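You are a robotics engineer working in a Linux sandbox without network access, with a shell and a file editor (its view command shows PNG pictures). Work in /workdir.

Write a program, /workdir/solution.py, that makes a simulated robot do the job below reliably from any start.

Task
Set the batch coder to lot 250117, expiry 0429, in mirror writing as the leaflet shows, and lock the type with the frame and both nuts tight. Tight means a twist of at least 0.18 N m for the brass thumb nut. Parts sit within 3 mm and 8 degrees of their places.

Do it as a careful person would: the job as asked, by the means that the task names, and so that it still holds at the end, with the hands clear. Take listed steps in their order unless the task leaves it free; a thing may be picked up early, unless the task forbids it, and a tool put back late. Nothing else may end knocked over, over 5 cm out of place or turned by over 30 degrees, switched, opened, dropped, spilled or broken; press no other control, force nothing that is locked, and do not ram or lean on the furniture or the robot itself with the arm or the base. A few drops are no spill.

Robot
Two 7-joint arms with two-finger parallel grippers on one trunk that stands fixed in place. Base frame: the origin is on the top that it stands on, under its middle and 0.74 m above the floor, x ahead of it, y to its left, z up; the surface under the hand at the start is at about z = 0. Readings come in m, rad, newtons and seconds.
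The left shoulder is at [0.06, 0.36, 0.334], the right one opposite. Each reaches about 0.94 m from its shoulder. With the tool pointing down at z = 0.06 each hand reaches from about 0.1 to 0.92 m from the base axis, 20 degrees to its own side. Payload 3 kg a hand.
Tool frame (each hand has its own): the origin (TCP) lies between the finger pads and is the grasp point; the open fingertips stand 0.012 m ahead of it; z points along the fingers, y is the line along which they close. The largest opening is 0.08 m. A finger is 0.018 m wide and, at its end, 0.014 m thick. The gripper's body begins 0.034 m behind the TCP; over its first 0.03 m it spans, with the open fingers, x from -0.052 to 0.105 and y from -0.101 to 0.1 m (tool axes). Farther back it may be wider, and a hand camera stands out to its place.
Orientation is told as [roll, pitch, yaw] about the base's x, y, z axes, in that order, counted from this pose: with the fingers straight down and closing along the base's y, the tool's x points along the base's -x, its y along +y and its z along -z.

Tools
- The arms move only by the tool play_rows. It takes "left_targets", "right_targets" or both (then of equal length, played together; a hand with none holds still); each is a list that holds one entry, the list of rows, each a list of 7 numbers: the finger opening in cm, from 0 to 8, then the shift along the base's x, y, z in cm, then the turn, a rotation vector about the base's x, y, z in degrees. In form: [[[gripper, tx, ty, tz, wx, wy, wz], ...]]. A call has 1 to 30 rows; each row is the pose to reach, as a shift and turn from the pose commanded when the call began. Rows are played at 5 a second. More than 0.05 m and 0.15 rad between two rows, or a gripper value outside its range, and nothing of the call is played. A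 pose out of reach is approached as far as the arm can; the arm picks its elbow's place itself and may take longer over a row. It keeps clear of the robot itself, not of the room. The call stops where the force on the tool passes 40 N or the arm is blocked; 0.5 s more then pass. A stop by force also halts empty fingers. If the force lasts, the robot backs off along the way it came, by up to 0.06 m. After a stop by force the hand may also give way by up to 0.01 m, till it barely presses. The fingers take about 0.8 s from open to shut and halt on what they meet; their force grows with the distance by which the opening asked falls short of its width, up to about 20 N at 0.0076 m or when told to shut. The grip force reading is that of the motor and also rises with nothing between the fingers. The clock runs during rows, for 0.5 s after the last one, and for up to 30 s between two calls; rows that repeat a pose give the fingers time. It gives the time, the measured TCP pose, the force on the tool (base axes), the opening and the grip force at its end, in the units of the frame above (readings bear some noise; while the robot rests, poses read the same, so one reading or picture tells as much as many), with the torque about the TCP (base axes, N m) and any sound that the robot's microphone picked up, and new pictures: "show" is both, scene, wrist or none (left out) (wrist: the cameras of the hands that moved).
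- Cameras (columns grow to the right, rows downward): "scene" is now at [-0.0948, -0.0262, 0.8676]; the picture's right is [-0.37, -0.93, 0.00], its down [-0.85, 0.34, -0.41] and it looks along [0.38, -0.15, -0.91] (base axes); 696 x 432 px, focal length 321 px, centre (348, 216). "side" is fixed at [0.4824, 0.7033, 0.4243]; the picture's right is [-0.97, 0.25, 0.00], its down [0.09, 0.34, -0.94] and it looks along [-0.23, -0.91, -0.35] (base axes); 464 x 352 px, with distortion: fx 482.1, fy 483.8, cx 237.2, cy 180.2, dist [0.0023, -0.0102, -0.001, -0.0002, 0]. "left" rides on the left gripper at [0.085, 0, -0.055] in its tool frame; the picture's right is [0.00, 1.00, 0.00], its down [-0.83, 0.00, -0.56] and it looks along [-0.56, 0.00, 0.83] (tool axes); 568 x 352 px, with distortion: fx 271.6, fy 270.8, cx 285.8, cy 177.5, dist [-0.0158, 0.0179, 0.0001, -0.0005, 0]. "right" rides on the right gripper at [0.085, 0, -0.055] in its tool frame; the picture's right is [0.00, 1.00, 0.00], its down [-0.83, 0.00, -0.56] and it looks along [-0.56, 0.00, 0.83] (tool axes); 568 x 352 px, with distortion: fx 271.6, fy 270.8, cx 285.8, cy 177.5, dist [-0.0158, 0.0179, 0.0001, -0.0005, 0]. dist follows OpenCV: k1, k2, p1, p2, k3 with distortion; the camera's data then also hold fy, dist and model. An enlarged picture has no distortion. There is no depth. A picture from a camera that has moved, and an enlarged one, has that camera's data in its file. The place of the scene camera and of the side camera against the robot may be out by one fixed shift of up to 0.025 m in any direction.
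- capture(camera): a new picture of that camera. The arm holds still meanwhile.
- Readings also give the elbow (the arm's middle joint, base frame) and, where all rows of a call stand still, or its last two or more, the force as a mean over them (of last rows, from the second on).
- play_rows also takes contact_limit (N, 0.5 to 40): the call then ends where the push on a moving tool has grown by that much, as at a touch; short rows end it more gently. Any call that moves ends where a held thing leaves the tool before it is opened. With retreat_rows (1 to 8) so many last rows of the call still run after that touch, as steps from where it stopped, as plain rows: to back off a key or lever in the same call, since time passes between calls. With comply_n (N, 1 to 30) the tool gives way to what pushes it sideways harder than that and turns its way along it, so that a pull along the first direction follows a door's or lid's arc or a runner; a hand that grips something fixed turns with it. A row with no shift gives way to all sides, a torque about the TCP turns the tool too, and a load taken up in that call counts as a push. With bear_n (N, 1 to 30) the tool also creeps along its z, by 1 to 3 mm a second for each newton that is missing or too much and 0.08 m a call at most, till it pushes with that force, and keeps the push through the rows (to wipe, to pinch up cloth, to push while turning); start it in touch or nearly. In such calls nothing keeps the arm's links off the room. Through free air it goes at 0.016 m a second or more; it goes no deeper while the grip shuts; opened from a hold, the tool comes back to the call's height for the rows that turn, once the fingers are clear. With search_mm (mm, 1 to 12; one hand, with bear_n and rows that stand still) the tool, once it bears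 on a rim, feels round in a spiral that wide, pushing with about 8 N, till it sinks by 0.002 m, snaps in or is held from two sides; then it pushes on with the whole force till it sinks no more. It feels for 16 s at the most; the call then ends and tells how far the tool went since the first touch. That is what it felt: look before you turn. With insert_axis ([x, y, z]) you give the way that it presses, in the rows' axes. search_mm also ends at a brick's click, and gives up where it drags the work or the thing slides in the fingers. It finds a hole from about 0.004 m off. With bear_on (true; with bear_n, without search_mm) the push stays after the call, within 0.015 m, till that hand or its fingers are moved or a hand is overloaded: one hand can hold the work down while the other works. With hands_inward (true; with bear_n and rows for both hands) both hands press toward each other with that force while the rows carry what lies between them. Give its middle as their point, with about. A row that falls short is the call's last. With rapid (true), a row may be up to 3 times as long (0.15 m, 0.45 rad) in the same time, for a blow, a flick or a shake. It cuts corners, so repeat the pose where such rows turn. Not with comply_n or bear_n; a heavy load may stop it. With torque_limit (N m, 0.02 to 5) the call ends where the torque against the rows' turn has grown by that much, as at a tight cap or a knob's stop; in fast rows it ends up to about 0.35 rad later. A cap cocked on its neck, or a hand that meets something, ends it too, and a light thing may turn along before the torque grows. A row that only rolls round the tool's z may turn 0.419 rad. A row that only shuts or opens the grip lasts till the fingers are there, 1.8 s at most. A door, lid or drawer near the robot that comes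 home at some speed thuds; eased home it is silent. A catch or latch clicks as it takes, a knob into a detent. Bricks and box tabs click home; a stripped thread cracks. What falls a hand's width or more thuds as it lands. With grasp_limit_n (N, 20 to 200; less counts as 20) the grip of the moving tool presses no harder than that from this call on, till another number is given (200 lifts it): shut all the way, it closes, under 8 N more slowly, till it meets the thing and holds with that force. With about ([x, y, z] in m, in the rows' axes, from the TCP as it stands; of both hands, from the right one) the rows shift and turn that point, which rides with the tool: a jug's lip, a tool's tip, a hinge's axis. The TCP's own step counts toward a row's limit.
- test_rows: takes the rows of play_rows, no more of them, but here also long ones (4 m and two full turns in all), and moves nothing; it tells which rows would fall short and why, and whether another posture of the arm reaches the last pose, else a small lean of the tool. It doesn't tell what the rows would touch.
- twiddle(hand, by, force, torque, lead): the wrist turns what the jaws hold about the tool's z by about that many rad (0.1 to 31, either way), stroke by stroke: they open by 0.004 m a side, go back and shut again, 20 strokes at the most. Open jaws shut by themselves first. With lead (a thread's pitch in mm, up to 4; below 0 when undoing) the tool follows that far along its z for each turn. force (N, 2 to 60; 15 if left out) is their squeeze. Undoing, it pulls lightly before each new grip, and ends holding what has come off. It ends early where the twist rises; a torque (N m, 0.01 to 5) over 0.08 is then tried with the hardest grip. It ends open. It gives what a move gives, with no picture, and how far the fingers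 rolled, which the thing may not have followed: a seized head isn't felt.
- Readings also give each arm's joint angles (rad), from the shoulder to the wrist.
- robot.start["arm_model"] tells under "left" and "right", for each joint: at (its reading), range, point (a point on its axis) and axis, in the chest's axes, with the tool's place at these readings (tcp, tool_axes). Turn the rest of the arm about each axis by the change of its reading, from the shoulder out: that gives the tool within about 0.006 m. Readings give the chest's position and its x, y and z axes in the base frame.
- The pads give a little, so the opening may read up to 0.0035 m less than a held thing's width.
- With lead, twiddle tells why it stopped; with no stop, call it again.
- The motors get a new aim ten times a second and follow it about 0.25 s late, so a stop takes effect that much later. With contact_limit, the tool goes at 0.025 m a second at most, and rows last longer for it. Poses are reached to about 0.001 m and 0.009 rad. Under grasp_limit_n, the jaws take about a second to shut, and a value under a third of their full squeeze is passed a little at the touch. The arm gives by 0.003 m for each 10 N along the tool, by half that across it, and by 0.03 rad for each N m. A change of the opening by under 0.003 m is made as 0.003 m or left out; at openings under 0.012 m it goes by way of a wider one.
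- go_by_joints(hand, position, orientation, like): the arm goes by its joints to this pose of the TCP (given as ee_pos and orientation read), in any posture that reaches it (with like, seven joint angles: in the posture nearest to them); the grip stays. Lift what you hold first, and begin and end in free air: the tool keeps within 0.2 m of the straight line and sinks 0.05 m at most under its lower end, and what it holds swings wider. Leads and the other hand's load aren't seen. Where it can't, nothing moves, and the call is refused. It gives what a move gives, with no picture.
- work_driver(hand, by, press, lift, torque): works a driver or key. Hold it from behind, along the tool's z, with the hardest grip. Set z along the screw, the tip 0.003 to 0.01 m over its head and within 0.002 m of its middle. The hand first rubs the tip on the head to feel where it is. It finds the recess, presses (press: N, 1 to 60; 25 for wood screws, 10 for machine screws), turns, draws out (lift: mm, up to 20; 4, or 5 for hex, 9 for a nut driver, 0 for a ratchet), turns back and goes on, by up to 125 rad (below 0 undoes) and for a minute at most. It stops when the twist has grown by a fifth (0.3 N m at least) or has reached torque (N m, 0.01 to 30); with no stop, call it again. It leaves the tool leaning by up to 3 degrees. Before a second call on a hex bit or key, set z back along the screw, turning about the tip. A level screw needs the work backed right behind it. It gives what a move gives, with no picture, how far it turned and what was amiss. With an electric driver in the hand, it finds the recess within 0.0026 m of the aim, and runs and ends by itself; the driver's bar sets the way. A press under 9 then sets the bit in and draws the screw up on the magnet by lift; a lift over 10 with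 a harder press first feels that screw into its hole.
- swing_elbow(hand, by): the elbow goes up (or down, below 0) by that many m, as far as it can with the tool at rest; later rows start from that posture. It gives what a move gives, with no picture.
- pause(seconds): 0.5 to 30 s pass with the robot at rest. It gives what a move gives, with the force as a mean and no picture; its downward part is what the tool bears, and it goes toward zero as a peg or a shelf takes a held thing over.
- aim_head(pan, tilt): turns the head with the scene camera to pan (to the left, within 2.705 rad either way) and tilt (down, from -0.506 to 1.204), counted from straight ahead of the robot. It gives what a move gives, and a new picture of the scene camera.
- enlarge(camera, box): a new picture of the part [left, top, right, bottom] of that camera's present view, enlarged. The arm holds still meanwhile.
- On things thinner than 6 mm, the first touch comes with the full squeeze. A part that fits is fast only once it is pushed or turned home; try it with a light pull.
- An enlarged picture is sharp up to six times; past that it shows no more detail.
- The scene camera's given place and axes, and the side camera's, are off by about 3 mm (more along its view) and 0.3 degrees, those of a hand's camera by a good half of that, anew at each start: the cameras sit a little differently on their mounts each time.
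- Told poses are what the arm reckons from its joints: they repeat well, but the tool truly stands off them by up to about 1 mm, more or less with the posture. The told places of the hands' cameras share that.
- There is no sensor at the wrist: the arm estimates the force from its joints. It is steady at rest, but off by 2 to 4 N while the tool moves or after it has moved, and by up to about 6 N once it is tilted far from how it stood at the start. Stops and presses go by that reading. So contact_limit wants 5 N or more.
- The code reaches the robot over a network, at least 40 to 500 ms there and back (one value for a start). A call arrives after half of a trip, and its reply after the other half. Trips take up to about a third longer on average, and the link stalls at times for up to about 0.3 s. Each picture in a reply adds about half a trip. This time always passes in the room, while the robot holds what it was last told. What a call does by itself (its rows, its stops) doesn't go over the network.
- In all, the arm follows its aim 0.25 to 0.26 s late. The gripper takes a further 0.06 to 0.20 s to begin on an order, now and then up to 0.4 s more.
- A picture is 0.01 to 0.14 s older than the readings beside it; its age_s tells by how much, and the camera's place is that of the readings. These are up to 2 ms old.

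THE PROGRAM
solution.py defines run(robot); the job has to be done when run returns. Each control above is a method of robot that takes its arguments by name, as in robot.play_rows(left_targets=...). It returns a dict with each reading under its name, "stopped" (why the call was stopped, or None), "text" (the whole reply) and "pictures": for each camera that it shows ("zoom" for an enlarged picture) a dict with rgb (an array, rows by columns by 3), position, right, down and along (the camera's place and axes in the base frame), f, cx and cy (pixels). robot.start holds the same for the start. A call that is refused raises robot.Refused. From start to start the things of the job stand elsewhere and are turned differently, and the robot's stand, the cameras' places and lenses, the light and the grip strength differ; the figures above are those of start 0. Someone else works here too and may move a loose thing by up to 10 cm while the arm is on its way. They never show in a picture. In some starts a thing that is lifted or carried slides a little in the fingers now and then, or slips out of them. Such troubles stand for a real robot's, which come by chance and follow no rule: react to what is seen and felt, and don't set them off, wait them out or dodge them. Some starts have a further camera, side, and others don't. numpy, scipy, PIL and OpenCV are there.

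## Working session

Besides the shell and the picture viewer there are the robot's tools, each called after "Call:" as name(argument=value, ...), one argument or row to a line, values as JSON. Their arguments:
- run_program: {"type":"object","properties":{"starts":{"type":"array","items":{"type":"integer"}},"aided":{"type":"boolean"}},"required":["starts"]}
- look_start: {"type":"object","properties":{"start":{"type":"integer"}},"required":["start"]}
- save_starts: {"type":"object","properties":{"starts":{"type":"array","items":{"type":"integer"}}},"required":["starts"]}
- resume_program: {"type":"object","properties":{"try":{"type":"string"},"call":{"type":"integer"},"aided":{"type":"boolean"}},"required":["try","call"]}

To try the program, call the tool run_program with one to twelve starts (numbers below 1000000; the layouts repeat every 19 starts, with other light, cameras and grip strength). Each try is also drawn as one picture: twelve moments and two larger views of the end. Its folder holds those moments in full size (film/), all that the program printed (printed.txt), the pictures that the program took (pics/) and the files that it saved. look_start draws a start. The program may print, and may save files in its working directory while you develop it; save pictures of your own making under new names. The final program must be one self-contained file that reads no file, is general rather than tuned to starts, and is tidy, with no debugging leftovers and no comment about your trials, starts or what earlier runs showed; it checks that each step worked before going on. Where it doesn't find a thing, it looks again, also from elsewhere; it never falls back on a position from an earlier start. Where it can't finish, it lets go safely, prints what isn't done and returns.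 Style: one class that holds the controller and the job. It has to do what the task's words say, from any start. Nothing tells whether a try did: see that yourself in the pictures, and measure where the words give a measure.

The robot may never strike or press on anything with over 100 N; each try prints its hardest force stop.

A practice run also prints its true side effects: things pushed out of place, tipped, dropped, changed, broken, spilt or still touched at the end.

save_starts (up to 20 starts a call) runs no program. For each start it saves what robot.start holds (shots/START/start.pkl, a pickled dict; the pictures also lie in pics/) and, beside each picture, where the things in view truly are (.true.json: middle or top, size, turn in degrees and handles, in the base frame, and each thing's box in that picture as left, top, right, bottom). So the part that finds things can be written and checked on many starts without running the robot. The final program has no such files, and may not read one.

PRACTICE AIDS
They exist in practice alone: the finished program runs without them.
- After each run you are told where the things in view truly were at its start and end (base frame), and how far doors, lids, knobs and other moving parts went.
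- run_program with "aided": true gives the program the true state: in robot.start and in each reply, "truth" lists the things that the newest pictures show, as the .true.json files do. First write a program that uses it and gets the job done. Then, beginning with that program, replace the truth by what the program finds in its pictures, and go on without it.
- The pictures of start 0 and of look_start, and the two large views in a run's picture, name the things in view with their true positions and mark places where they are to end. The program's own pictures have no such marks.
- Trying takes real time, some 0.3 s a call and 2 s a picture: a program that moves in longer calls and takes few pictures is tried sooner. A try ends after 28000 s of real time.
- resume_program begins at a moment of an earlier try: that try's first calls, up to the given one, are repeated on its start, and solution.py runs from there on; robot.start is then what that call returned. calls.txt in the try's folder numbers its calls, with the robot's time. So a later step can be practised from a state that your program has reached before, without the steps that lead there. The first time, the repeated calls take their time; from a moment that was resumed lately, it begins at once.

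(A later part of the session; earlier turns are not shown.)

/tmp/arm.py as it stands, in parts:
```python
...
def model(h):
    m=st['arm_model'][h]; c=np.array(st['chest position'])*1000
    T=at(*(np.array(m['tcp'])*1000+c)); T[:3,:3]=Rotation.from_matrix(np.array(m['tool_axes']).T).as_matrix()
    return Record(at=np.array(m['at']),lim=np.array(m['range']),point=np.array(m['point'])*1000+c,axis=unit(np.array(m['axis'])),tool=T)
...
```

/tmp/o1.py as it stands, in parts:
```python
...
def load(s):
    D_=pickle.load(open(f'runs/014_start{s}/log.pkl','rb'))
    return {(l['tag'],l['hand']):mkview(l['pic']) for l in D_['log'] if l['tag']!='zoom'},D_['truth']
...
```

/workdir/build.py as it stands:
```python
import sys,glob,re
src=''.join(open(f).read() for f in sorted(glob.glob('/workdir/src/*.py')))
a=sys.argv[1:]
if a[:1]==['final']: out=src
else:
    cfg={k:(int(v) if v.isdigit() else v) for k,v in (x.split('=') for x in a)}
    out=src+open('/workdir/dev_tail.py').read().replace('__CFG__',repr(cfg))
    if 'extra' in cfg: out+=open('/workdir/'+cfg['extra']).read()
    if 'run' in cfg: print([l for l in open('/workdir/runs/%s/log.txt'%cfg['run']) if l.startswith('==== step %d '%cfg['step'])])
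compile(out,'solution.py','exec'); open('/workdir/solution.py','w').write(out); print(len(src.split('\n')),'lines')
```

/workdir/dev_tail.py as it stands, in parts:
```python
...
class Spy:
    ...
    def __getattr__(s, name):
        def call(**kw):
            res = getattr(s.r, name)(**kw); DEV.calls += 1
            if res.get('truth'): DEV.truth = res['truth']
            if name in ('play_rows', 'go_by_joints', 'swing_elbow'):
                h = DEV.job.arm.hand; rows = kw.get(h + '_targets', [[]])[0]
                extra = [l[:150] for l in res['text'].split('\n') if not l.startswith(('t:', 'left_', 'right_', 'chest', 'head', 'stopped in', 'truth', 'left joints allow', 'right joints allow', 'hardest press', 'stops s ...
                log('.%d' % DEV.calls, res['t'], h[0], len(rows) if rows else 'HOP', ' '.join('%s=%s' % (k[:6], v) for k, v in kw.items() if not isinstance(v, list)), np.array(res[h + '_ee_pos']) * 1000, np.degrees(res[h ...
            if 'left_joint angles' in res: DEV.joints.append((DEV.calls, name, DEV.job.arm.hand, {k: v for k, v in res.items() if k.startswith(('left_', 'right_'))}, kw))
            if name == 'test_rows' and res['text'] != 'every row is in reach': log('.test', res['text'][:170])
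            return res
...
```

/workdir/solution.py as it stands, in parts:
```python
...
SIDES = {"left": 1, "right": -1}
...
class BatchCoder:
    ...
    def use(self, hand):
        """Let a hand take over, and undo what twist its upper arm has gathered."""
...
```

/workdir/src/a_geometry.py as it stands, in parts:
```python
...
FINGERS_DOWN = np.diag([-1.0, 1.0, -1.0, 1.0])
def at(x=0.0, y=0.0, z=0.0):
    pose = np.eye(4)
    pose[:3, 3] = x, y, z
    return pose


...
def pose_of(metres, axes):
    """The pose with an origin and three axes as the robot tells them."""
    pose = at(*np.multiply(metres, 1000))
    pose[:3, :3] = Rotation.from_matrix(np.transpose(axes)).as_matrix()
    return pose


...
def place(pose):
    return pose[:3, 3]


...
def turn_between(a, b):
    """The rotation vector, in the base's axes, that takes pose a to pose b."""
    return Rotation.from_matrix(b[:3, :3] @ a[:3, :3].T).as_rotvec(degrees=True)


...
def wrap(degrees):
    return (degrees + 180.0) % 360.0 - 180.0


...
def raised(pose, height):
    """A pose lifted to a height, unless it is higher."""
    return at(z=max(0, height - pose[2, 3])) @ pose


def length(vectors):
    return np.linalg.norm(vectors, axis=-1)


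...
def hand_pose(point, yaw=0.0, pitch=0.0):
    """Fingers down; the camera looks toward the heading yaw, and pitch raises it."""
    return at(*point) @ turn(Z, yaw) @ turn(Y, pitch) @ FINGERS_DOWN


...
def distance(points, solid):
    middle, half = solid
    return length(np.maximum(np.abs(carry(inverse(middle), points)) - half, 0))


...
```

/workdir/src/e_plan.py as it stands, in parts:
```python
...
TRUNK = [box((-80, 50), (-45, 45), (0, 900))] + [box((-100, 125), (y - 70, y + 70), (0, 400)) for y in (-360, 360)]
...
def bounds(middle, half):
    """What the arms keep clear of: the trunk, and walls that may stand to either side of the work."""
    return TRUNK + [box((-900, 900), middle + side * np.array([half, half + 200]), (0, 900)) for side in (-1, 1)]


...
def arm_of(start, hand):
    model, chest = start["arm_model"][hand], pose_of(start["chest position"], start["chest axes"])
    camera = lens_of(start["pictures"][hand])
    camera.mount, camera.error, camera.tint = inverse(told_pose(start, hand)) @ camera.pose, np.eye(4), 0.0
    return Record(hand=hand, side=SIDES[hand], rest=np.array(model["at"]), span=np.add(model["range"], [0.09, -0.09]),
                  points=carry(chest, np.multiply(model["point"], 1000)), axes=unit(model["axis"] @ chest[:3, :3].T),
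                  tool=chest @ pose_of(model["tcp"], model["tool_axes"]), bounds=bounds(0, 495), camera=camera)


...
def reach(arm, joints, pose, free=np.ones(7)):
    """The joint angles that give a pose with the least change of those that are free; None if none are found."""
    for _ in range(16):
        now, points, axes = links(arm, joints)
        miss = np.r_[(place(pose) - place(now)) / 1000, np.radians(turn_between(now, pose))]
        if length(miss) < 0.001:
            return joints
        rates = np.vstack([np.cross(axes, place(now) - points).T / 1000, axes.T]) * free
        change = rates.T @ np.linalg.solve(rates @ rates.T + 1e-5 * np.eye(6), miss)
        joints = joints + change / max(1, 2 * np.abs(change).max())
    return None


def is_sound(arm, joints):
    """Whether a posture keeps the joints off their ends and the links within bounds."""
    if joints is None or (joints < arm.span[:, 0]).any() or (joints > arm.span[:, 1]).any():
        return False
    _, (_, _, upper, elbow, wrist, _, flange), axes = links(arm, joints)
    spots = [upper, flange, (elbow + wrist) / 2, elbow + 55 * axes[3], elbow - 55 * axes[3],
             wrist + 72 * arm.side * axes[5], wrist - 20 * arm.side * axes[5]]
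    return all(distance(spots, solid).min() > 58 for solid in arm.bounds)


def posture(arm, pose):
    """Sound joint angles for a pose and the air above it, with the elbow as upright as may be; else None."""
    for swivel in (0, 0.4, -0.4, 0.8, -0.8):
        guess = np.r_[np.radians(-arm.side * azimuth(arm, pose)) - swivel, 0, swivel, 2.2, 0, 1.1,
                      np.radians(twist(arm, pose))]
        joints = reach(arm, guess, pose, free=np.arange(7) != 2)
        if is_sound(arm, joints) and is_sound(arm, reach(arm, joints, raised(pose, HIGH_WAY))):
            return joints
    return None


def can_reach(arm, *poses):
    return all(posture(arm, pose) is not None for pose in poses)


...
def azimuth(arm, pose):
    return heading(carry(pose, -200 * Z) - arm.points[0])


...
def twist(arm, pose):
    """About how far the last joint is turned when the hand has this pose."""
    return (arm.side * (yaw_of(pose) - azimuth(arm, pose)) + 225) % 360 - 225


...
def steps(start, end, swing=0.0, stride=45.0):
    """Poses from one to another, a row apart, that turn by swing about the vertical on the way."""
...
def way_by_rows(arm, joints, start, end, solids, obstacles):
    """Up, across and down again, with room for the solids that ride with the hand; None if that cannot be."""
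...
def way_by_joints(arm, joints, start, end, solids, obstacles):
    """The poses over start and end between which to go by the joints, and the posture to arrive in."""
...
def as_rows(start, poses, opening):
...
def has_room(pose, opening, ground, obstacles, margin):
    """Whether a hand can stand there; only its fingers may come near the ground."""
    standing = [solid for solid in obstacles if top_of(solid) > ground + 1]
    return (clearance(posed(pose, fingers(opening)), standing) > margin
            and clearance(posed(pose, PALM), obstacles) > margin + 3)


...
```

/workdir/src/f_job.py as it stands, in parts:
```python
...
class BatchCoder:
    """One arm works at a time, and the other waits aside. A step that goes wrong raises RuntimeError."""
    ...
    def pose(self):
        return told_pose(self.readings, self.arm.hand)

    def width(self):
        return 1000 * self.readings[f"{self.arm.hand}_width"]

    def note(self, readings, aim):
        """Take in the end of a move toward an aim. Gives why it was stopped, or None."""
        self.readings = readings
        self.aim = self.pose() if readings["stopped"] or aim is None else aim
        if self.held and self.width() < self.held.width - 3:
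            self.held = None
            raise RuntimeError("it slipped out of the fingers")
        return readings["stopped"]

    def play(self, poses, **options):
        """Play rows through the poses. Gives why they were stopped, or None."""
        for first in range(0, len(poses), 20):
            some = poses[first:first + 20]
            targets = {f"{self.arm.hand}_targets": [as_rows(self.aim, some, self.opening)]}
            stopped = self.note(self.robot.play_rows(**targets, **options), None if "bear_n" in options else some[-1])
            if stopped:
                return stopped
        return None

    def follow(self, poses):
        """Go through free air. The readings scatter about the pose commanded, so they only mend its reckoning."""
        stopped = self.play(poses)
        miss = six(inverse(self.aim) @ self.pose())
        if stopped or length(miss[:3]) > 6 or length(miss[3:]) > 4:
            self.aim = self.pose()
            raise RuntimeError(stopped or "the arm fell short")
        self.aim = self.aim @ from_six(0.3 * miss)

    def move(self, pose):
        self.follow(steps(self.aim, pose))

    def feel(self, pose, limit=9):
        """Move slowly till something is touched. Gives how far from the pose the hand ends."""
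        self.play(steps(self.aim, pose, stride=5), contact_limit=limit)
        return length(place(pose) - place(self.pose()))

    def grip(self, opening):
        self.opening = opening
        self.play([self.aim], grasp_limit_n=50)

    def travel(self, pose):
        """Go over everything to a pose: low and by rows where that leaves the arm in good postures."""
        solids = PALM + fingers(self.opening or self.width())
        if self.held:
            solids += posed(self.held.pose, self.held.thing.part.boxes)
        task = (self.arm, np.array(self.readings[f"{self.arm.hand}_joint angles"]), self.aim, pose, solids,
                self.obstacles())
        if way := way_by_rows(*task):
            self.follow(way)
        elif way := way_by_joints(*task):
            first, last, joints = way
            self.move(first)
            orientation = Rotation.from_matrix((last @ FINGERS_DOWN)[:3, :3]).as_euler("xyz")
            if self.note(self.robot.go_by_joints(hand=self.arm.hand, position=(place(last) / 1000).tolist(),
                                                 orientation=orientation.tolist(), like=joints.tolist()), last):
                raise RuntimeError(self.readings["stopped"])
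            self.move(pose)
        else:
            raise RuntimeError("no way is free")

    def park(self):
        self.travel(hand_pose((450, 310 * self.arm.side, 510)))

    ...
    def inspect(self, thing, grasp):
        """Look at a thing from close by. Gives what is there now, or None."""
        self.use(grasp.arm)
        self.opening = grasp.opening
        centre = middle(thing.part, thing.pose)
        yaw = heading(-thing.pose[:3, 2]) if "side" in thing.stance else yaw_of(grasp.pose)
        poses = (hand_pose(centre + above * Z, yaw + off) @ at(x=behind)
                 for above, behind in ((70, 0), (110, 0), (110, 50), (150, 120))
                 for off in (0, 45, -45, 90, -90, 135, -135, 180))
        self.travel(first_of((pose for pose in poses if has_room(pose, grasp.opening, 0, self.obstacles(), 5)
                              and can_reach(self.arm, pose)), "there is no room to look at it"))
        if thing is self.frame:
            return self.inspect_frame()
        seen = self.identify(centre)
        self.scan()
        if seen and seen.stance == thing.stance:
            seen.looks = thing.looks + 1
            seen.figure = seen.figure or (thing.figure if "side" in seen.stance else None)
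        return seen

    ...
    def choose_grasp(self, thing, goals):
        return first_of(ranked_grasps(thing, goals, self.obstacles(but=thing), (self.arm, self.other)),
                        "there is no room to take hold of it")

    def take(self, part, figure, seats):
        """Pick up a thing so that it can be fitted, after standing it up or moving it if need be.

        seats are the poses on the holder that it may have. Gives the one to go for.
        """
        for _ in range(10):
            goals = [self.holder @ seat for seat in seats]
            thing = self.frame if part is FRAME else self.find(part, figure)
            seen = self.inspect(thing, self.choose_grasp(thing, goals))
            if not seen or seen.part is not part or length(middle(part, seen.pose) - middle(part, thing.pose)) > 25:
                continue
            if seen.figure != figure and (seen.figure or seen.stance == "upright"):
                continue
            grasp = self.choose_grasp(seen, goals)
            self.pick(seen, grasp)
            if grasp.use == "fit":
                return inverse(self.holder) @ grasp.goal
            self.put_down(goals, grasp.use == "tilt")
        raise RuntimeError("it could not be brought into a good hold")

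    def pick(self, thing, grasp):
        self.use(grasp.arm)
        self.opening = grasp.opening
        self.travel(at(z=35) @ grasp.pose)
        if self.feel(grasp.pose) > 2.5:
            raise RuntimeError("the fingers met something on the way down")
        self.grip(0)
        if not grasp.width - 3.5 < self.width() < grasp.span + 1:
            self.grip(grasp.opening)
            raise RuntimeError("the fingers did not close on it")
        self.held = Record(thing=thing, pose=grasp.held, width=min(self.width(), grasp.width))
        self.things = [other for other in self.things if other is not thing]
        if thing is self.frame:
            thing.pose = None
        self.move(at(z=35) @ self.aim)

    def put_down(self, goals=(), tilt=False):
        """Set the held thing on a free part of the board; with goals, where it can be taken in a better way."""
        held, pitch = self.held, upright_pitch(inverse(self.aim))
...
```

```bash
cd /workdir && python3 build.py
```

```text
1460 lines
```

Call:
run_program(
  starts=[14],
  aided=true,
)

```text
start 14: the program ran to its end; ended at 274 s after 209 calls; force stops 0; side effects: none; picture: runs/019_start14/film.png
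truly, at the start (base frame, m): blue type holder middle [0.32, -0.02, 0.029], turned -90.0 degrees; figure zero type middle [0.429, 0.201, 0.021], turned 47.0 degrees; figure zero type middle [0.484, 0.147, 0.021], turned 131.0 degrees; figure one type middle [0.345, 0.149, 0.021], turned -85.0 degrees; figure one type middle [0.206, 0.298, 0.021], turned 27.0 degrees; figure two type middle [0.28, 0.222, 0.021], turned 77.0 degrees; figure two type middle [0.283, 0.293, 0.021], turned 147.0 degrees; figure four type middle [0.483, -0.168, 0.021], turned -113.0 degrees; figure five type middle [0.418, -0.306, 0.021], turned 99.0 degrees; figure seven type middle [0.274, -0.295, 0.021], turned 87.0 degrees; figure nine type middle [0.246, -0.136, 0.021], turned 115.0 degrees; locking frame middle [0.435, -0.02, 0.019], turned -90.0 degrees; brass thumb nut middle [0.396, 0.15, 0.014], turned -90.0 degrees; brass thumb nut middle [0.407, -0.141, 0.014], turned -170.0 degrees; coder leaflet middle [0.625, -0.02, 0.133], turned -90.0 degrees; figure three type middle [0.345, -0.189, 0.021], turned -88.0 degrees
truly, at the end (base frame, m): blue type holder middle [0.32, -0.02, 0.029], turned -90.0 degrees; figure zero type middle [0.429, 0.201, 0.021], turned 47.0 degrees; figure zero type middle [0.336, -0.029, 0.037], turned 90.0 degrees; figure one type middle [0.345, 0.149, 0.021], turned -85.0 degrees; figure one type middle [0.206, 0.298, 0.021], turned 27.0 degrees; figure two type middle [0.28, 0.222, 0.021], turned 77.0 degrees; figure two type middle [0.336, -0.062, 0.037], turned -90.0 degrees; figure four type middle [0.483, -0.168, 0.021], turned -113.0 degrees; figure five type middle [0.336, -0.046, 0.037], turned -90.0 degrees; figure seven type middle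 [0.274, -0.295, 0.021], turned 87.0 degrees; figure nine type middle [0.246, -0.136, 0.021], turned 115.0 degrees; locking frame middle [0.435, -0.02, 0.019], turned -90.0 degrees; brass thumb nut middle [0.396, 0.15, 0.014], turned -90.0 degrees; brass thumb nut middle [0.407, -0.141, 0.014], turned -170.0 degrees
Trouble with type 4, a 1: the fingers met something on the way down
Trouble with type 4, a 1: the arm fell short
Trouble with type 4, a 1: it found no way there; nothing moved
Trouble with type 4, a 1: it found no way there; nothing moved
Trouble with type 4, a 1: it found no way there; nothing moved
Trouble with type 4, a 1: it found no way there; nothing moved
Not done: type 4, a 1; type 5, a 1; type 6, a 7; type 7, a 0; type 8, a 4; type 9, a 2; type 10, a 9; the frame; nut 1; nut 2
```

```bash
cd /workdir; grep -n "====\|HOP\|UNSOUND" runs/019_start14/log.txt | cut -c1-150 | head -50; awk '/==== step 5/{f=1} f' runs/019_start14/log.txt | cut -c1-260 | head -50
```

```text
1:==== step 1 finding the holder and the frame after call 0 cpu 0
14:  .14 18.7 l HOP hand=left [318.1  -8.3 145. ] [ -0.1   0.1 -90.2] F [-0.5, -0.2, -0.2] Tz -0.13 w 79.9 0.0 q3 0.1 q7 -35   
21:  .20 27.7 l HOP hand=left [450.  310.5 509.8] [-0.1 -0.3  0. ] F [0.8, -0.6, -1.0] Tz -0.13 w 79.9 0.1 q3 0.0 q7 7   
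82:==== step 2 type 1, a 2 after call 51 cpu 7
90: .54 66.7 r HOP hand=right [282.5 293.8 144.5] [ -0.1   0.  -22.3] F [0.4, -0.8, 0.8] Tz 0.11 w 36.7 0.2 q3 0.0 q7 94   
119:==== step 3 type 2, a 5 after call 71 cpu 8
155:==== step 4 type 3, a 0 after call 90 cpu 9
190:==== step 5 type 4, a 1 after call 108 cpu 9
309:==== step 6 clearing the hands after call 202 cpu 21
==== step 5 type 4, a 1 after call 108 cpu 9
> find TYPE 1
< find <upright 1 [205.3 298.9  20.1] y27 z-106 l0 g8.01225 s1.67>
> choose_grasp <upright 1 [205.3 298.9  20.1] y27 z-106 l0 g8.01225 s1.67> [P[335.8 -11.2  24.2] y-90.2 l0.0]
< choose_grasp <fit right H[205.3 298.9  36.6] y-164.1 p0.0 o36 c4.0>
> inspect <upright 1 [205.3 298.9  20.1] y27 z-106 l0 g8.01225 s1.67> <fit right H[205.3 298.9  36.6] y-164.1 p0.0 o36 c4.0>
 .109 150.3 l 15  [450.  310.1 509.6] [-0.1  0.2 -0.2] F [-0.2, -1.1, -1.9] Tz -0.08 w 20.2 0.0 q3 0.1 q7 3   
 .110 155.2 r 20  [300.3 163.4 220.9] [  0.1  -0.1 149. ] F [-1.2, 0.9, -0.4] Tz -0.01 w 36.0 0.0 q3 0.5 q7 -77   
 .111 157.2 r 7  [252.9 312.8 129.8] [   0.2   -0.1 -163.9] F [-0.9, 1.4, 0.4] Tz 0.04 w 36.0 0.0 q3 0.6 q7 -106   
 > identify [205.3 298.9  20.1]
 < identify <upright 1 [206.  297.3  19.9] y27 z-151 l0 g8.01225 s1.64>
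< inspect <upright 1 [206.  297.3  19.9] y27 z-151 l0 g8.01225 s1.64>
> choose_grasp <upright 1 [206.  297.3  19.9] y27 z-151 l0 g8.01225 s1.64> [P[335.8 -11.2  24.2] y-90.2 l0.0]
< choose_grasp <fit right H[205.9 297.2  36.4] y-164.1 p0.0 o36 c3.4>
> pick <upright 1 [206.  297.3  19.9] y27 z-151 l0 g8.01225 s1.64> <fit right H[205.9 297.2  36.4] y-164.1 p0.0 o36 c3.4>
 .114 159.6 r 4  [206.1 297.   71.7] [   0.2    0.  -164. ] F [-1.6, 2.1, 0.4] Tz -0.03 w 36.0 0.0 q3 0.6 q7 -98   
 .115 160.6 r 8 contac=9 [206.4 297.   66.7] [   0.1   -0.1 -164. ] F [-0.4, 1.9, 1.1] Tz -0.07 w 36.0 0.0 q3 0.6 q7 -98   ["right hand out of reach, approached as far as the arm can: row 2 (row 2: the arm would meet the robot's body; short by 0.004 m and 0.0 
 ! RuntimeError('the fingers met something on the way down')
> recover
 .116 161.8 r 1 grasp_=50 [206.4 296.9  66.6] [   0.1   -0.1 -164. ] F [-0.1, 2.0, 1.0] Tz -0.07 w 40.0 0.1 q3 0.6 q7 -98   
 .117 163.2 r 2  [206.2 296.6 122.2] [   0.1    0.  -164.1] F [0.4, 1.0, -1.1] Tz -0.08 w 40.0 0.1 q3 0.9 q7 -94   
 ! RuntimeError('the arm fell short')
> recover
 .118 164.5 r 1 grasp_=50 [206.3 296.6 122. ] [   0.1    0.  -164.1] F [0.4, 1.0, -1.7] Tz -0.05 w 44.3 0.0 q3 0.9 q7 -94   
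 .119 165.3 r 1  [206.2 296.6 121.9] [   0.1    0.  -164.1] F [0.2, 0.9, -1.5] Tz -0.06 w 44.3 0.1 q3 0.9 q7 -94   
 .120 170.4 r 20  [358.  -19.4 229.6] [-0.1 16.9 62.9] F [-1.7, 2.3, -3.4] Tz 0.08 w 79.9 0.1 q3 0.7 q7 -10   
 .121 173.0 r 10  [ 430.  -169.5  280.6] [-0.1 24.9 -0.2] F [0.1, 0.9, -1.3] Tz -0.1 w 79.9 0.0 q3 0.4 q7 17   
 .123 174.6 r 5  [ 359.9 -249.8  270.4] [ 0.1 35.1 -0.1] F [-0.9, 0.3, -1.9] Tz -0.05 w 79.9 0.0 q3 0.3 q7 8   
 .125 176.9 r 8  [ 449.5 -310.1  510.1] [-0.2  0.  -0.1] F [-0.9, 1.0, -0.1] Tz -0.09 w 79.9 0.0 q3 0.2 q7 1   
 .126 180.3 l 8  [429.7 169.4 279.9] [ 0.  24.9  0. ] F [-0.5, -1.4, -1.4] Tz -0.2 w 79.9 0.0 q3 0.3 q7 18   
 .128 182.0 l 5  [360.2 249.6 269.9] [ 0.2 34.9  0.3] F [-1.5, -1.1, -1.8] Tz -0.01 w 79.9 0.0 q3 0.2 q7 9   
 > look_over [..]
  > locate_holder [..]
  > locate_frame [..]
  > survey [[..],[..]]
   .130 185.3 l 5  [429.9 169.4 280.3] [ 0.1 25.   0. ] F [-0.5, -1.7, -1.1] Tz -0.17 w 79.9 0.0 q3 0.3 q7 18   
   .132 187.1 l 5  [359.6 250.  270. ] [-0.2 34.9  0.2] F [0.7, -0.7, -0.3] Tz -0.05 w 79.9 0.1 q3 0.2 q7 9   
   .134 189.4 l 8  [450.  310.9 510. ] [-0.1  0.   0.1] F [-0.6, 0.6, -0.4] Tz -0.1 w 79.9 0.1 q3 0.1 q7 3   
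   .135 191.6 r 8  [ 429.9 -169.6  279.5] [ 0.  24.8  0.1] F [0.2, -0.9, -0.5] Tz -0.06 w 79.9 0.0 q3 0.4 q7 17   
   .137 193.4 r 5  [ 360.5 -250.3  270.5] [ 0.1 34.8  0.1] F [0.4, 0.9, -1.0] Tz -0.06 w 79.9 0.1 q3 0.3 q7 8   
> find TYPE 1
< find <upright 1 [206.  297.3  19.9] y27 z-151 l0 g8.01225 s1.64>
> choose_grasp <upright 1 [206.  297.3  19.9] y27 z-151 l0 g8.01225 s1.64> [P[335.2 -11.6  24. ] y-90.1 l0.0]
< choose_grasp <fit right H[205.9 297.2  36.4] y-164.1 p0.0 o36 c3.4>
> inspect <upright 1 [206.  297.3  19.9] y27 z-151 l0 g8.01225 s1.64> <fit right H[205.9 297.2  36.4] y-164.1 p0.0 o36 c3.4>
 .139 194.9 r 1  [ 360.7 -250.2  270.4] [ 0.  34.8  0.1] F [0.2, 0.6, -1.0] Tz -0.06 w 36.0 0.0 q3 0.3 q7 8   
 ! Refused('it found no way there; nothing moved')
> recover
 .140 195.9 r 1 grasp_=50 [ 360.7 -250.2  270.3] [ 0.  34.8  0.1] F [0.3, 0.8, -0.9] Tz -0.06 w 40.0 0.1 q3 0.3 q7 8   
 .141 196.7 r 1  [ 360.7 -250.1  270.3] [ 0.  34.8  0.1] F [0.2, 0.7, -1.0] Tz -0.06 w 40.0 0.0 q3 0.3 q7 8   
```

```bash
cd /workdir && cat > x1.py <<'E'
def exp(self):
    R=[]
    self.use(self.other); self.use(self.other); 
    for k in range(2):
        a=self.arm; s=a.side
        for name,home,grid in (('far',hand_pose((340,-200*s,160),-60*s),[(x,-y*s,yaw*s,0) for x in (110,140,170,200,230,260) for y in (0,60,120,180,240,300,360,420) for yaw in (-30,-120,-210)] if k==0 else [(x,-y*s,-120*s,0) for x in (140,170,200,230,260) for y in (60,180,300,420)]),
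                               ('own',hand_pose((430,300*s,160),-90*s),[(x,y*s,yaw*s,p) for x in (140,180,220,260,300,340) for y in (120,200,280,360,420) for yaw,p in ((-90,0),(-200,40),(-170,20),(-20,-20))] if k==0 else [])):
            self.travel(home); self.aim=self.pose()
            for x,y,yaw,p in grid:
                P=hand_pose((x,y,30),yaw,p); up=raised(P,145)
                swing = wrap(azimuth(a, P) - azimuth(a, self.aim)) + a.side * (twist(a, P) - twist(a, self.aim))
                w=steps(self.aim,up,swing); w=w[::-(len(w)//10+1)][::-1]+[raised(P,90),P]
                try: t=self.robot.r.test_rows(**{a.hand+'_targets':[as_rows(self.aim,w,40)]})['text']
                except self.robot.Refused as e: t='REFUSED '+str(e)
                R.append((a.hand,name,x,y,yaw,p,len(w),t))
        self.use(self.other)
    pickle.dump(R,open('probe.pkl','wb'))
BatchCoder.run=exp
E
python3 build.py extra=x1.py
```

```text
1460 lines
```

Call:
run_program(
  starts=[14],
  aided=true,
)

```text
start 14: the program ran to its end; ended at 41 s after 292 calls; force stops 0; side effects: none; picture: runs/020_start14/film.png
truly, at the start (base frame, m): blue type holder middle [0.32, -0.02, 0.029], turned -90.0 degrees; figure zero type middle [0.429, 0.201, 0.021], turned 47.0 degrees; figure zero type middle [0.484, 0.147, 0.021], turned 131.0 degrees; figure one type middle [0.345, 0.149, 0.021], turned -85.0 degrees; figure one type middle [0.206, 0.298, 0.021], turned 27.0 degrees; figure two type middle [0.28, 0.222, 0.021], turned 77.0 degrees; figure two type middle [0.283, 0.293, 0.021], turned 147.0 degrees; figure four type middle [0.483, -0.168, 0.021], turned -113.0 degrees; figure five type middle [0.418, -0.306, 0.021], turned 99.0 degrees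; figure seven type middle [0.274, -0.295, 0.021], turned 87.0 degrees; figure nine type middle [0.246, -0.136, 0.021], turned 115.0 degrees; locking frame middle [0.435, -0.02, 0.019], turned -90.0 degrees; brass thumb nut middle [0.396, 0.15, 0.014], turned -90.0 degrees; brass thumb nut middle [0.407, -0.141, 0.014], turned -170.0 degrees; coder leaflet middle [0.625, -0.02, 0.133], turned -90.0 degrees; figure three type middle [0.345, -0.189, 0.021], turned -88.0 degrees
truly, at the end (base frame, m): blue type holder middle [0.32, -0.02, 0.029], turned -90.0 degrees; figure zero type middle [0.429, 0.201, 0.021], turned 47.0 degrees; figure zero type middle [0.484, 0.147, 0.021], turned 131.0 degrees; figure one type middle [0.345, 0.149, 0.021], turned -85.0 degrees; figure one type middle [0.206, 0.298, 0.021], turned 27.0 degrees; figure two type middle [0.28, 0.222, 0.021], turned 77.0 degrees; figure two type middle [0.283, 0.293, 0.021], turned 147.0 degrees; figure four type middle [0.483, -0.168, 0.021], turned -113.0 degrees; figure five type middle [0.418, -0.306, 0.021], turned 99.0 degrees; figure seven type middle [0.274, -0.295, 0.021], turned 87.0 degrees; figure nine type middle [0.246, -0.136, 0.021], turned 115.0 degrees; locking frame middle [0.435, -0.02, 0.019], turned -90.0 degrees; brass thumb nut middle [0.396, 0.15, 0.014], turned -90.0 degrees; brass thumb nut middle [0.407, -0.141, 0.014], turned -170.0 degrees
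```

```bash
cd /workdir && cat > /tmp/t_probe.py <<'E'
import sys,re,collections; sys.path.insert(0,'/workdir')
from devlib import *
R=pickle.load(open('/workdir/runs/020_start14/probe.pkl','rb'))
st=pickle.load(open('/workdir/shots/14/start.pkl','rb')); A={h:arm_of(st,h) for h in SIDES}
for a in A.values(): a.bounds=bounds(0,700)
if len(sys.argv)>1:
    for t,n in collections.Counter(re.sub(r'[\d.]+','#',r[-1])[:330] for r in R).most_common(5): print(n,t)
G=collections.defaultdict(dict)
for h,name,x,y,yaw,p,n,t in R:
    c='o' if t=='every row is in reach' else 'B' if 'body' in t else 'A' if 'other arm' in t else 'L'
    P=hand_pose((x,y,30),yaw,p); m=can_reach(A[h],P) and has_room(P,40,0,A[h].bounds,1)
    G[h,name].setdefault(x,{}).setdefault(y,[]).append(c+('+' if m else '-'))
for k,g in G.items():
    print(k,list(list(g.values())[0]))
    for x in sorted(g,reverse=True): print('  ',x,' '.join(''.join(v) for v in g[x].values()))
E
python3 /tmp/t_probe.py v
```

```text
119 every row is in reach
11 left hand would fall short: row #, #, #, # (row #: the arm would meet the other arm; short by # m and # rad; no clear posture reaches the last pose from here)
11 left hand would fall short: row #, #, # (row #: the arm would meet the other arm; short by # m and # rad; no clear posture reaches the last pose from here)
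11 left hand would fall short: row #, #, #, #, #, # (row #: joint # at its end (# is at the shoulder); short by # m and # rad; no clear posture reaches the last pose from here)
8 left hand would fall short: row #, # (row #: the arm would meet the robot's body; short by # m and # rad; no clear posture reaches the last pose from here; it does with the tool turned by [-#, #, #] rad about the base axes)
('left', 'far') [0, -60, -120, -180, -240, -300, -360, -420]
   260 o+o+o+ o+o+o+ o+o+o+ o+o+o+ o+o+o+ o+o+o+ o+o+o+ A-A-A-
   230 o+o+o+ o+o+o+ o+o+o+ o+o+o+ o+o+o+ o+o+o+ B-B-o+ A-A-A+
   200 o+o+o+ o+o+o+ o+o+o+ o+o+o+ B-o+B- B-o-B- A-A-A- A-A-A-
   170 o+o+o+ o+o+o+ o+o+o+ o+o+o+ A-o+A- A-A-B- B-A-A- A-A-A-
   140 o-o-o+ o-o-o+ o+o+o+ B+o+B+ A-A-A- A-A-B- A-A-A- A-A-A-
   110 o-o-o- B-B-o- o+o-o+ B+o+B+ A-A-A- A-A-B- A-A-A- A-A-A-
('left', 'own') [120, 200, 280, 360, 420]
   340 o+o+o+o- o+L-o-o- o-B-L+L- o-B-B-L- o-L-L-L-
   300 o+o+o+o- o-B-L-L- L-B-L-L- B-B-L-B- B-L-B-L-
   260 o+o+o-o- L-L-L+L- L-B-L-L- L-L-B-L- B-L-B-L-
   220 o-L-o-L- L-B-L-L- L-B-L-L- L-L-B-L- L-L-L-L-
   180 o-L-L-L- L-B-L-L- L-B-B-L- L-L-L-L- B-L-B-L-
   140 L-L-L-L- L-L-L-L- L-B-B-L- B-B-L-L- L-L-B-L-
('right', 'far') [60, 180, 300, 420]
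   260 o+ o+ o+ A-
   230 o+ o+ o+ A-
   200 o+ o+ A- A-
   170 o+ o+ A- A-
   140 o- o+ A- A-
```

```bash
cd /workdir && python3 - <<'E'
p='src/e_plan.py'; s=open(p).read()
s=s.replace("""tool=chest @ pose_of(model["tcp"], model["tool_axes"]), bounds=bounds(0, 495), camera=camera)""",
"""tool=chest @ pose_of(model["tcp"], model["tool_axes"]), camera=camera, bounds=bounds(0, 495),
                  barred=[])""")
s=s.replace("""    return all(distance(spots, solid).min() > 58 for solid in arm.bounds)
""","""    return all(distance(spots, solid).min() > (68 if solid is TRUNK[1 + (arm.side < 0)] else 58) for solid in arm.bounds)
""")
s=s.replace("""    for swivel in (0, 0.4, -0.4, 0.8, -0.8):
""","""    if any(length(place(pose) - place(other)) < 25 and length(turn_between(pose, other)) < 15 for other in arm.barred):
        return None
    for swivel in (0, 0.4, -0.4, 0.8, -0.8):
""")
open(p,'w').write(s)
p='src/f_job.py'; s=open(p).read()
s=s.replace("""        self.readings = readings
        self.aim = self.pose() if readings["stopped"] or aim is None else aim
""","""        self.readings = readings
        stopped = readings["stopped"] or ("the arm fell short" if "out of reach" in readings["text"] else None)
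        self.aim = self.pose() if stopped or aim is None else aim
""").replace("""        return readings["stopped"]

""","""        return stopped

""")
s=s.replace('raise RuntimeError(stopped or "the arm fell short")','raise RuntimeError(stopped or "the arm strayed")')
a=s.index("        if way := way_by_rows(*task):"); b=s.index("    def park(self):")
s=s[:a]+'''        if (way := way_by_rows(*task)) and self.rows_reach(way):
            return self.follow(way)
        if way := way_by_joints(*task):
            first, last, joints = way
            self.move(first)
            if self.hop(last, joints) and self.rows_reach(steps(last, pose)):
                return self.move(pose)
        self.arm.barred.append(pose)
        raise RuntimeError("no way is free")

    def rows_reach(self, poses):
        rows = as_rows(self.aim, poses[::-(len(poses) // 25 + 1)][::-1], self.opening)
        try:
            return "fall short" not in self.robot.test_rows(**{f"{self.arm.hand}_targets": [rows]})["text"]
        except self.robot.Refused:
            return False

    def hop(self, pose, joints):
        """Go by the joints. Gives whether the hand got there."""
        orientation = Rotation.from_matrix((pose @ FINGERS_DOWN)[:3, :3]).as_euler("xyz")
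        try:
            readings = self.robot.go_by_joints(hand=self.arm.hand, position=(place(pose) / 1000).tolist(),
                                               orientation=orientation.tolist(), like=joints.tolist())
        except self.robot.Refused:
            return False
        return not self.note(readings, pose)

'''+s[b:]
s=s.replace("""            grasp = self.choose_grasp(seen, goals)
            self.pick(seen, grasp)
""","""            grasp = self.choose_grasp(seen, goals)
            if grasp.arm is not self.arm or not self.pick(seen, grasp):
                continue
""").replace("for _ in range(10):\n            goals","for _ in range(16):\n            goals")
s=s.replace("""        self.use(grasp.arm)
        self.opening = grasp.opening
        self.travel(at(z=35) @ grasp.pose)
        if self.feel(grasp.pose) > 2.5:
            raise RuntimeError("the fingers met something on the way down")
        self.grip(0)
        if not grasp.width - 3.5 < self.width() < grasp.span + 1:
            self.grip(grasp.opening)
            raise RuntimeError("the fingers did not close on it")
""","""        \"\"\"Take hold of a thing and lift it. Gives whether that worked; a grasp that failed is not tried again.\"\"\"
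        self.opening = grasp.opening
        self.travel(at(z=35) @ grasp.pose)
        if self.rows_reach(steps(self.aim, grasp.pose, stride=12)) and self.feel(grasp.pose) < 2.5:
            self.grip(0)
        if self.opening or not grasp.width - 3.5 < self.width() < grasp.span + 1:
            self.grip(grasp.opening)
            self.move(raised(self.aim, grasp.pose[2, 3] + 35))
            self.arm.barred.append(grasp.pose)
            return False
""").replace("""        self.move(at(z=35) @ self.aim)

    def put_down""","""        self.move(at(z=35) @ self.aim)
        return True

    def put_down""")
open(p,'w').write(s)
E
python3 /tmp/t_probe.py; python3 /tmp/t_plan.py | sed 's/np.float64//g' | grep -v strokes
```

```text
('left', 'far') [0, -60, -120, -180, -240, -300, -360, -420]
   260 o+o+o+ o+o+o+ o+o+o+ o+o+o+ o+o+o+ o+o+o+ o+o+o+ A-A-A-
   230 o+o+o+ o+o+o+ o+o+o+ o+o+o+ o+o+o+ o+o+o+ B-B-o+ A-A-A+
   200 o+o+o+ o+o+o+ o+o+o+ o+o+o+ B-o+B- B-o-B- A-A-A- A-A-A-
   170 o+o+o+ o+o+o+ o+o+o+ o+o+o+ A-o-A- A-A-B- B-A-A- A-A-A-
   140 o-o-o+ o-o-o+ o+o+o+ B+o+B+ A-A-A- A-A-B- A-A-A- A-A-A-
   110 o-o-o- B-B-o- o+o-o+ B+o+B+ A-A-A- A-A-B- A-A-A- A-A-A-
('left', 'own') [120, 200, 280, 360, 420]
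   340 o+o+o+o- o+L-o-o- o-B-L+L- o-B-B-L- o-L-L-L-
   300 o+o+o+o- o-B-L-L- L-B-L-L- B-B-L-B- B-L-B-L-
   260 o+o+o-o- L-L-L+L- L-B-L-L- L-L-B-L- B-L-B-L-
   220 o-L-o-L- L-B-L-L- L-B-L-L- L-L-B-L- L-L-L-L-
   180 o-L-L-L- L-B-L-L- L-B-B-L- L-L-L-L- B-L-B-L-
   140 L-L-L-L- L-L-L-L- L-B-B-L- B-B-L-L- L-L-B-L-
('right', 'far') [60, 180, 300, 420]
   260 o+ o+ o+ A-
   230 o+ o+ o+ A-
   200 o+ o+ A- A-
   170 o+ o+ A- A-
   140 o- o+ A- A-
0 1.5s move wide side(188,-282) l p-19 c17.6; fit frame(435,-70) r p0 c6.8
1 2.4s fit upright(351,388) r p0 c6.8; move wide side(464,102) l p-19 c13.7; move wide side(463,235) l p-20 c14.5; move upright(177,357) r p-20 c9.8; move wide side(287,-269) l p0 c10.1
2 0.8s move wide side(161,67) r p0 c6.5
3 0.6s move upright(395,137) l p0 c5.5; move upright(122,54) r p-20 c7.8
4 0.5s move upright(211,295) r p0 c8.1; move upright(491,-5) l p0 c5.5
5 0.6s 
   unreachable stop left 470 350
   unreachable stop left 380 360
6 1.4s move wide side(514,67) l p-19 c14.1; move upright(206,278) r p0 c8.0; move upright(219,-176) l p0 c6.7
7 0.6s fit upright(223,156) r p0 c6.1; move upright(211,325) r p0 c8.3
8 1.0s move upright(490,-94) r p0 c6.1; move wide side(264,-279) l p0 c7.4
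9 1.4s move upright(498,-5) l p20 c6.9; move rrow side(516,-169) r p-19 c12.7; move wide side(187,-335) l p-20 c9.1
   unreachable stop left 470 350
   unreachable stop left 380 360
10 0.7s move wide side(169,185) r p0 c7.4; move upright(217,-304) l p0 c7.5
11 0.6s move upright(490,191) l p0 c5.5
12 0.5s 
13 0.6s move upright(212,314) r p0 c8.2; move upright(230,-191) l p0 c6.8
14 0.6s move upright(483,-168) r p0 c6.1
15 0.5s 
16 0.7s move upright(405,44) l p0 c5.5; move upright(217,-380) l p0 c8.0; tilt wide side(183,-191) l p39 c6.4
17 0.7s move upright(167,244) r p-20 c9.0; move rrow side(109,72) r p20 c7.9
18 0.6s 
```

```bash
cd /workdir && awk '/==== step 3/{f=1} /==== step 4/{f=0} f' runs/019_start14/log.txt | cut -c1-230; grep -n "grasp_limit\|twiddle" runs/0{08,09,10,11,12,13}*/solution.py | cut -c1-190 | head -14
```

```text
==== step 3 type 2, a 5 after call 71 cpu 8
> find TYPE 5
< find <upright 5 [ 418.3 -306.6   19.9] y99 z-112 l0 g8.01225 s1.66>
> choose_grasp <upright 5 [ 418.3 -306.6   19.9] y99 z-112 l0 g8.01225 s1.66> [P[336.1 -46.9  24.2] y-89.8 l0.0]
< choose_grasp <fit right H[ 418.2 -306.7   36.4] y-80.9 p0.0 o34 c0.6>
> inspect <upright 5 [ 418.3 -306.6   19.9] y99 z-112 l0 g8.01225 s1.66> <fit right H[ 418.2 -306.7   36.4] y-80.9 p0.0 o34 c0.6>
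 .72 94.6 r 20  [ 407.3 -273.9   91.8] [  0.   -0.2 -57.8] F [-1.2, 1.8, 0.1] Tz 0.06 w 34.2 0.1 q3 -0.0 q7 72   
 .73 95.9 r 4  [ 418.6 -306.8   90.1] [ -0.1  -0.1 -81. ] F [-1.3, 1.9, -0.1] Tz 0.09 w 34.2 0.0 q3 -0.1 q7 89   
 > identify [ 418.3 -306.6   19.9]
 < identify <upright 5 [ 417.7 -307.    19.8] y99 z-74 l1 g8.01225 s1.63>
< inspect <upright 5 [ 417.7 -307.    19.8] y99 z-74 l1 g8.01225 s1.63>
> choose_grasp <upright 5 [ 417.7 -307.    19.8] y99 z-74 l1 g8.01225 s1.63> [P[336.1 -46.9  24.2] y-89.8 l0.0]
< choose_grasp <fit right H[ 417.7 -307.1   36.3] y-81.2 p0.0 o34 c0.6>
> pick <upright 5 [ 417.7 -307.    19.8] y99 z-74 l1 g8.01225 s1.63> <fit right H[ 417.7 -307.1   36.3] y-81.2 p0.0 o34 c0.6>
 .76 97.8 r 3  [ 417.7 -307.1   71.7] [ -0.1  -0.1 -81.4] F [-0.8, 1.3, -0.1] Tz 0.05 w 34.2 0.1 q3 -0.1 q7 89   
 .77 100.0 r 8 contac=9 [ 417.6 -306.9   36.4] [ -0.1  -0.1 -81.4] F [-0.7, 0.5, -0.3] Tz 0.08 w 34.2 0.1 q3 -0.0 q7 86   
 .78 101.2 r 1 grasp_=50 [ 417.5 -306.9   36.4] [ -0.1  -0.1 -81.4] F [-0.6, 0.4, -0.2] Tz 0.07 w 16.2 32.8 q3 -0.0 q7 86   
 .79 101.9 r 1  [ 417.  -307.    70.9] [ -0.1  -0.1 -81.3] F [-1.7, 0.8, 0.0] Tz -0.07 w 16.2 33.1 q3 -0.1 q7 88   
.80 106.7 r 20  [347.3 -81.7  97.2] [ 0.3  0.2 66.9] F [-2.2, 0.9, -1.3] Tz -0.11 w 16.2 33.4 q3 0.3 q7 -20   
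.81 108.1 r 4  [336.3 -47.1  98.1] [ 0.4 -0.1 90. ] F [-3.0, -0.5, -0.6] Tz -0.03 w 16.2 32.5 q3 0.4 q7 -37   
> look_at_work arr
 fit 82 TYPE P[336.4 -49.   69.4] y-89.9 l1.1 moved [ 0.92  0.97  0.24  0.01 -1.16  0.07] share 1.00
 fit 82 HOLDER P[320.1 -21.2  32.1] y-89.9 l0.0 moved [-0.27  0.1  -0.11  0.03  0.   -0.06] share 0.99
.83 109.0 r 1  [335.3 -46.1  78. ] [-0.3 -1.1 90.2] F [-1.5, 1.4, 1.2] Tz -0.06 w 16.2 32.8 q3 0.3 q7 -34   
.84 110.2 r 3 contac=9 [334.9 -45.7  66.1] [-0.2 -1.  90.2] F [-1.6, 2.2, 1.6] Tz 0.15 w 16.2 33.1 q3 0.3 q7 -32   
> look_at_work arr
 fit 85 TYPE P[335.4 -47.1  37.1] y-89.7 l0.8 moved [ 0.02  0.04 -0.06  0.09 -0.65  0.08] share 1.00
 fit 85 HOLDER P[320.1 -21.3  32.2] y-89.9 l0.1 moved [ 0.13 -0.02  0.12 -0.07 -0.06  0.03] share 0.92
.86 111.1 r 1  [335.3 -46.8  62.7] [ 0.1 -1.8 90.2] F [-1.1, 1.0, 1.0] Tz 0.03 w 16.2 32.9 q3 0.3 q7 -33   
.87 116.8 r 3 bear_n=8 search=3 [336.1 -45.8  52.5] [ 0.2 -2.2 90.4] F [-2.3, 1.6, 0.7] Tz -0.01 w 16.2 32.9 q3 0.3 q7 -32   row 3 (right hand): it sank and bears again, or is held from two sides; the commanded pose is now t 
> height_over P[25.5 16.  -8. ] y-0.0 l0.0
< height_over -0.59
> release 19.70 30
 .88 118.1 r 1 grasp_=50 [336.1 -45.8  52.4] [ 0.2 -2.2 90.4] F [-1.9, 0.6, -0.1] Tz 0.0 w 20.2 0.1 q3 0.3 q7 -32   
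 .89 119.0 r 1  [336.2 -46.2  82.1] [ 0.2 -2.3 90.3] F [-1.8, 0.7, 0.1] Tz -0.07 w 20.2 0.0 q3 0.4 q7 -37   
read 90 5 0.87 
runs/008_start14/solution.py:12:    d.move(h,at(0,0,12)@F@G); d.move(h,F@G,contact_limit=8); d.show(d.cap(h),[]); d.rel(h,g=0,grasp_limit_n=50); d.rel(h,(0,0,60)); held=inverse(G)
runs/008_start14/solution.py:25:    N=level(Nf); N[2,3]=19; d.move(h,at(0,0,12)@N@G); d.move(h,N@G,contact_limit=8); d.rel(h,g=0,grasp_limit_n=30); d.rel(h,(0,0,70)); held=inverse(G)
runs/009_start14/solution.py:13:    d.move(h,at(0,0,12)@F@G); d.move(h,F@G,contact_limit=8); d.rel(h,g=0,grasp_limit_n=50); d.rel(h,(0,0,60)); held=inverse(G)
runs/010_start14/solution.py:17:    N=level(Nf); N[2,3]=19; d.move(h,at(0,0,12)@N@G); d.move(h,N@G,contact_limit=8); d.rel(h,g=0,grasp_limit_n=50); d.rel(h,(0,0,70)); held=inverse(G)
runs/011_start14/solution.py:24:        d.st=robot.twiddle(hand=h,by=by,force=15,torque=0.05,lead=1.0); d.brief(h,'twiddle'); d.p(d.st['left_joint angles']); look(False)
runs/012_start14/solution.py:19:        d.rel(h,g=0,grasp_limit_n=50,tag='shut')
runs/013_start14/solution.py:9:    d.rel(h,g=0,grasp_limit_n=50,tag='shut')
```

```bash
cd /workdir && cat runs/013_start14/solution.py | cut -c1-200; tail -25 runs/013_start14/printed.txt | cut -c1-220; echo; tail -12 runs/012_start14/printed.txt | cut -c1-220
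```

```text
import sys; sys.path.insert(0,'/workdir')
from devlib import *
def run(robot):
    d=D(robot); h='left'; d.g[h]=0
    def tr():
        r=robot.capture(camera=h)
        d.p('     ',[(t['centre'],t['yaw'],t['tilt']) for t in r['truth'] if 'nut' in t['name'] and t['centre'][2]>.03 or 'holder' in t['name']])
    d.brief(h); tr()
    d.rel(h,g=0,grasp_limit_n=50,tag='shut')
    for i in range(22):
        d.rel(h,w=(0,0,-3),hold=2,tag='step %d'%i)
        if i%2: tr()
    d.rel(h,g=33); tr()
```

```bash
cd /workdir && ls runs/013_start14 runs/012_start14; for f in runs/013_start14/*.txt; do echo $f; head -40 $f | cut -c1-200; done | head -60; cat runs/012_start14/solution.py | tail -14| cut -c1-200
```

```text
runs/012_start14:
calls.txt
d001.png
d002.png
d003.png
d004.png
d005.png
d006.png
d007.png
d008.png
d009.png
d010.png
film
film.png
log.txt
pics
printed.txt
solution.py
views.pkl

runs/013_start14:
calls.txt
film
film.png
log.txt
pics
printed.txt
solution.py
runs/013_start14/calls.txt
1 2.2 s play_rows
2 3.5 s play_rows
3 7.6 s play_rows
4 8.6 s pause
5 9.7 s pause
6 10.7 s pause
7 10.8 s enlarge
8 13.9 s play_rows
9 15.0 s pause
10 16.0 s pause
11 17.1 s pause
12 17.1 s enlarge
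13 20.2 s play_rows
14 21.2 s pause
15 22.3 s pause
16 23.3 s pause
17 23.4 s enlarge
18 24.5 s play_rows
19 28.6 s play_rows
20 28.7 s enlarge
21 29.7 s play_rows
22 30.7 s play_rows
23 31.9 s play_rows
24 32.9 s play_rows
25 37.0 s play_rows
26 38.4 s play_rows
27 38.4 s enlarge
28 39.3 s play_rows
29 39.3 s enlarge
30 43.2 s play_rows
31 43.2 s enlarge
32 44.6 s play_rows
33 45.9 s play_rows
34 46.9 s play_rows
35 48.7 s play_rows
36 48.7 s enlarge
37 50.0 s play_rows
38 51.0 s play_rows
39 52.2 s play_rows
40 53.2 s play_rows
runs/013_start14/log.txt
 455.5 left [324.8  58.   56. ] [ 0.29  0.4  -9.91] F [-0.8, 0.5, -2.1] T [0.02, 0.04, -0.09] w 0.0331 0.1  ['2.34 times; it has an f, cx and cy of its own']
      [([0.322, -0.014, 0.029], -91.0, 0), ([0.323, 0.055, 0.043], -20.0, 0)]
shut 456.6 left [324.2  54.9  56.1] [  0.23   0.4  -10.03] F [-1.2, -8.0, -1.2] T [-0.08, 0.06, 0.04] w 0.0245 33.1  
step 0 457.8 left [324.1  54.9  56.1] [  0.     0.29 -12.61] F [-2.2, -10.9, -1.5] T [0.14, -0.02, 0.15] w 0.0245 32.8  
step 1 458.9 left [324.2  54.8  56.1] [ -0.11   0.29 -15.7 ] F [-1.8, -9.3, -0.6] T [0.04, 0.05, 0.14] w 0.0245 33.0  
      [([0.322, -0.014, 0.029], -91.0, 0), ([0.323, 0.055, 0.043], -26.0, 0)]
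step 2 460.2 left [324.2  54.8  56. ] [ -0.17   0.4  -18.62] F [-1.0, -9.0, -1.1] T [-0.08, 0.22, 0.16] w 0.0245 32.5  
step 3 461.4 left [324.3  54.6  56.1] [ -0.11   0.29 -21.6 ] F [-1.1, -8.9, 0.2] T [-0.03, 0.07, 0.23] w 0.0245 32.9  
      [([0.322, -0.014, 0.029], -91.0, 0), ([0.323, 0.055, 0.043], -31.0, 0)]
step 4 462.6 left [324.1  54.6  56.1] [ -0.29   0.29 -24.69] F [-2.1, -9.1, -1.7] T [-0.05, 0.15, 0.21] w 0.0245 33.1  
step 5 463.8 left [324.   54.6  56.1] [  0.     0.63 -27.73] F [-2.7, -8.4, -1.4] T [-0.2, 0.16, 0.2] w 0.0248 32.2  
      [([0.322, -0.013, 0.029], -91.0, 0), ([0.323, 0.055, 0.043], -31.0, 0)]
step 6 465.0 left [323.7  54.7  56.2] [  0.     0.4  -30.88] F [-2.0, -10.4, -0.7] T [-0.04, 0.32, 0.12] w 0.0248 33.3  
step 7 466.2 left [323.5  55.   56.3] [ -0.23   0.57 -33.8 ] F [-4.0, -8.4, -0.1] T [-0.14, 0.03, 0.08] w 0.0248 33.0  
      [([0.322, -0.013, 0.029], -91.0, 0), ([0.323, 0.056, 0.043], -32.0, 0)]
step 8 467.4 left [323.6  54.8  56.3] [ -0.11   0.52 -36.73] F [-7.2, -10.0, -0.2] T [-0.01, -0.05, 0.04] w 0.0248 33.1  
step 9 468.6 left [323.4  55.   56.4] [  0.     0.29 -39.88] F [-1.7, -11.2, 1.0] T [-0.06, 0.39, 0.01] w 0.0245 32.7  
      [([0.322, -0.013, 0.029], -91.0, 0), ([0.323, 0.056, 0.043], -32.0, 0)]
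        return e
    look()
    for i in range(44):
        d.rel(h,g=0,grasp_limit_n=50,tag='shut')
        P=d.pose(h)
        d.rel(h,(0,0,-.2),w=(0,0,-88),wstep=11,torque_limit=0.25,tag='TURN %d'%i)
        stop=d.st['stopped']
        if stop: look()
        d.rel(h,g=33,tag='open')
        d.move(h,at(*place(N))@turn(Z,-10)@inverse(held),wstep=8)
        if i%4==3: look()
        if stop and i>4: break
    look()
    d.save()
```

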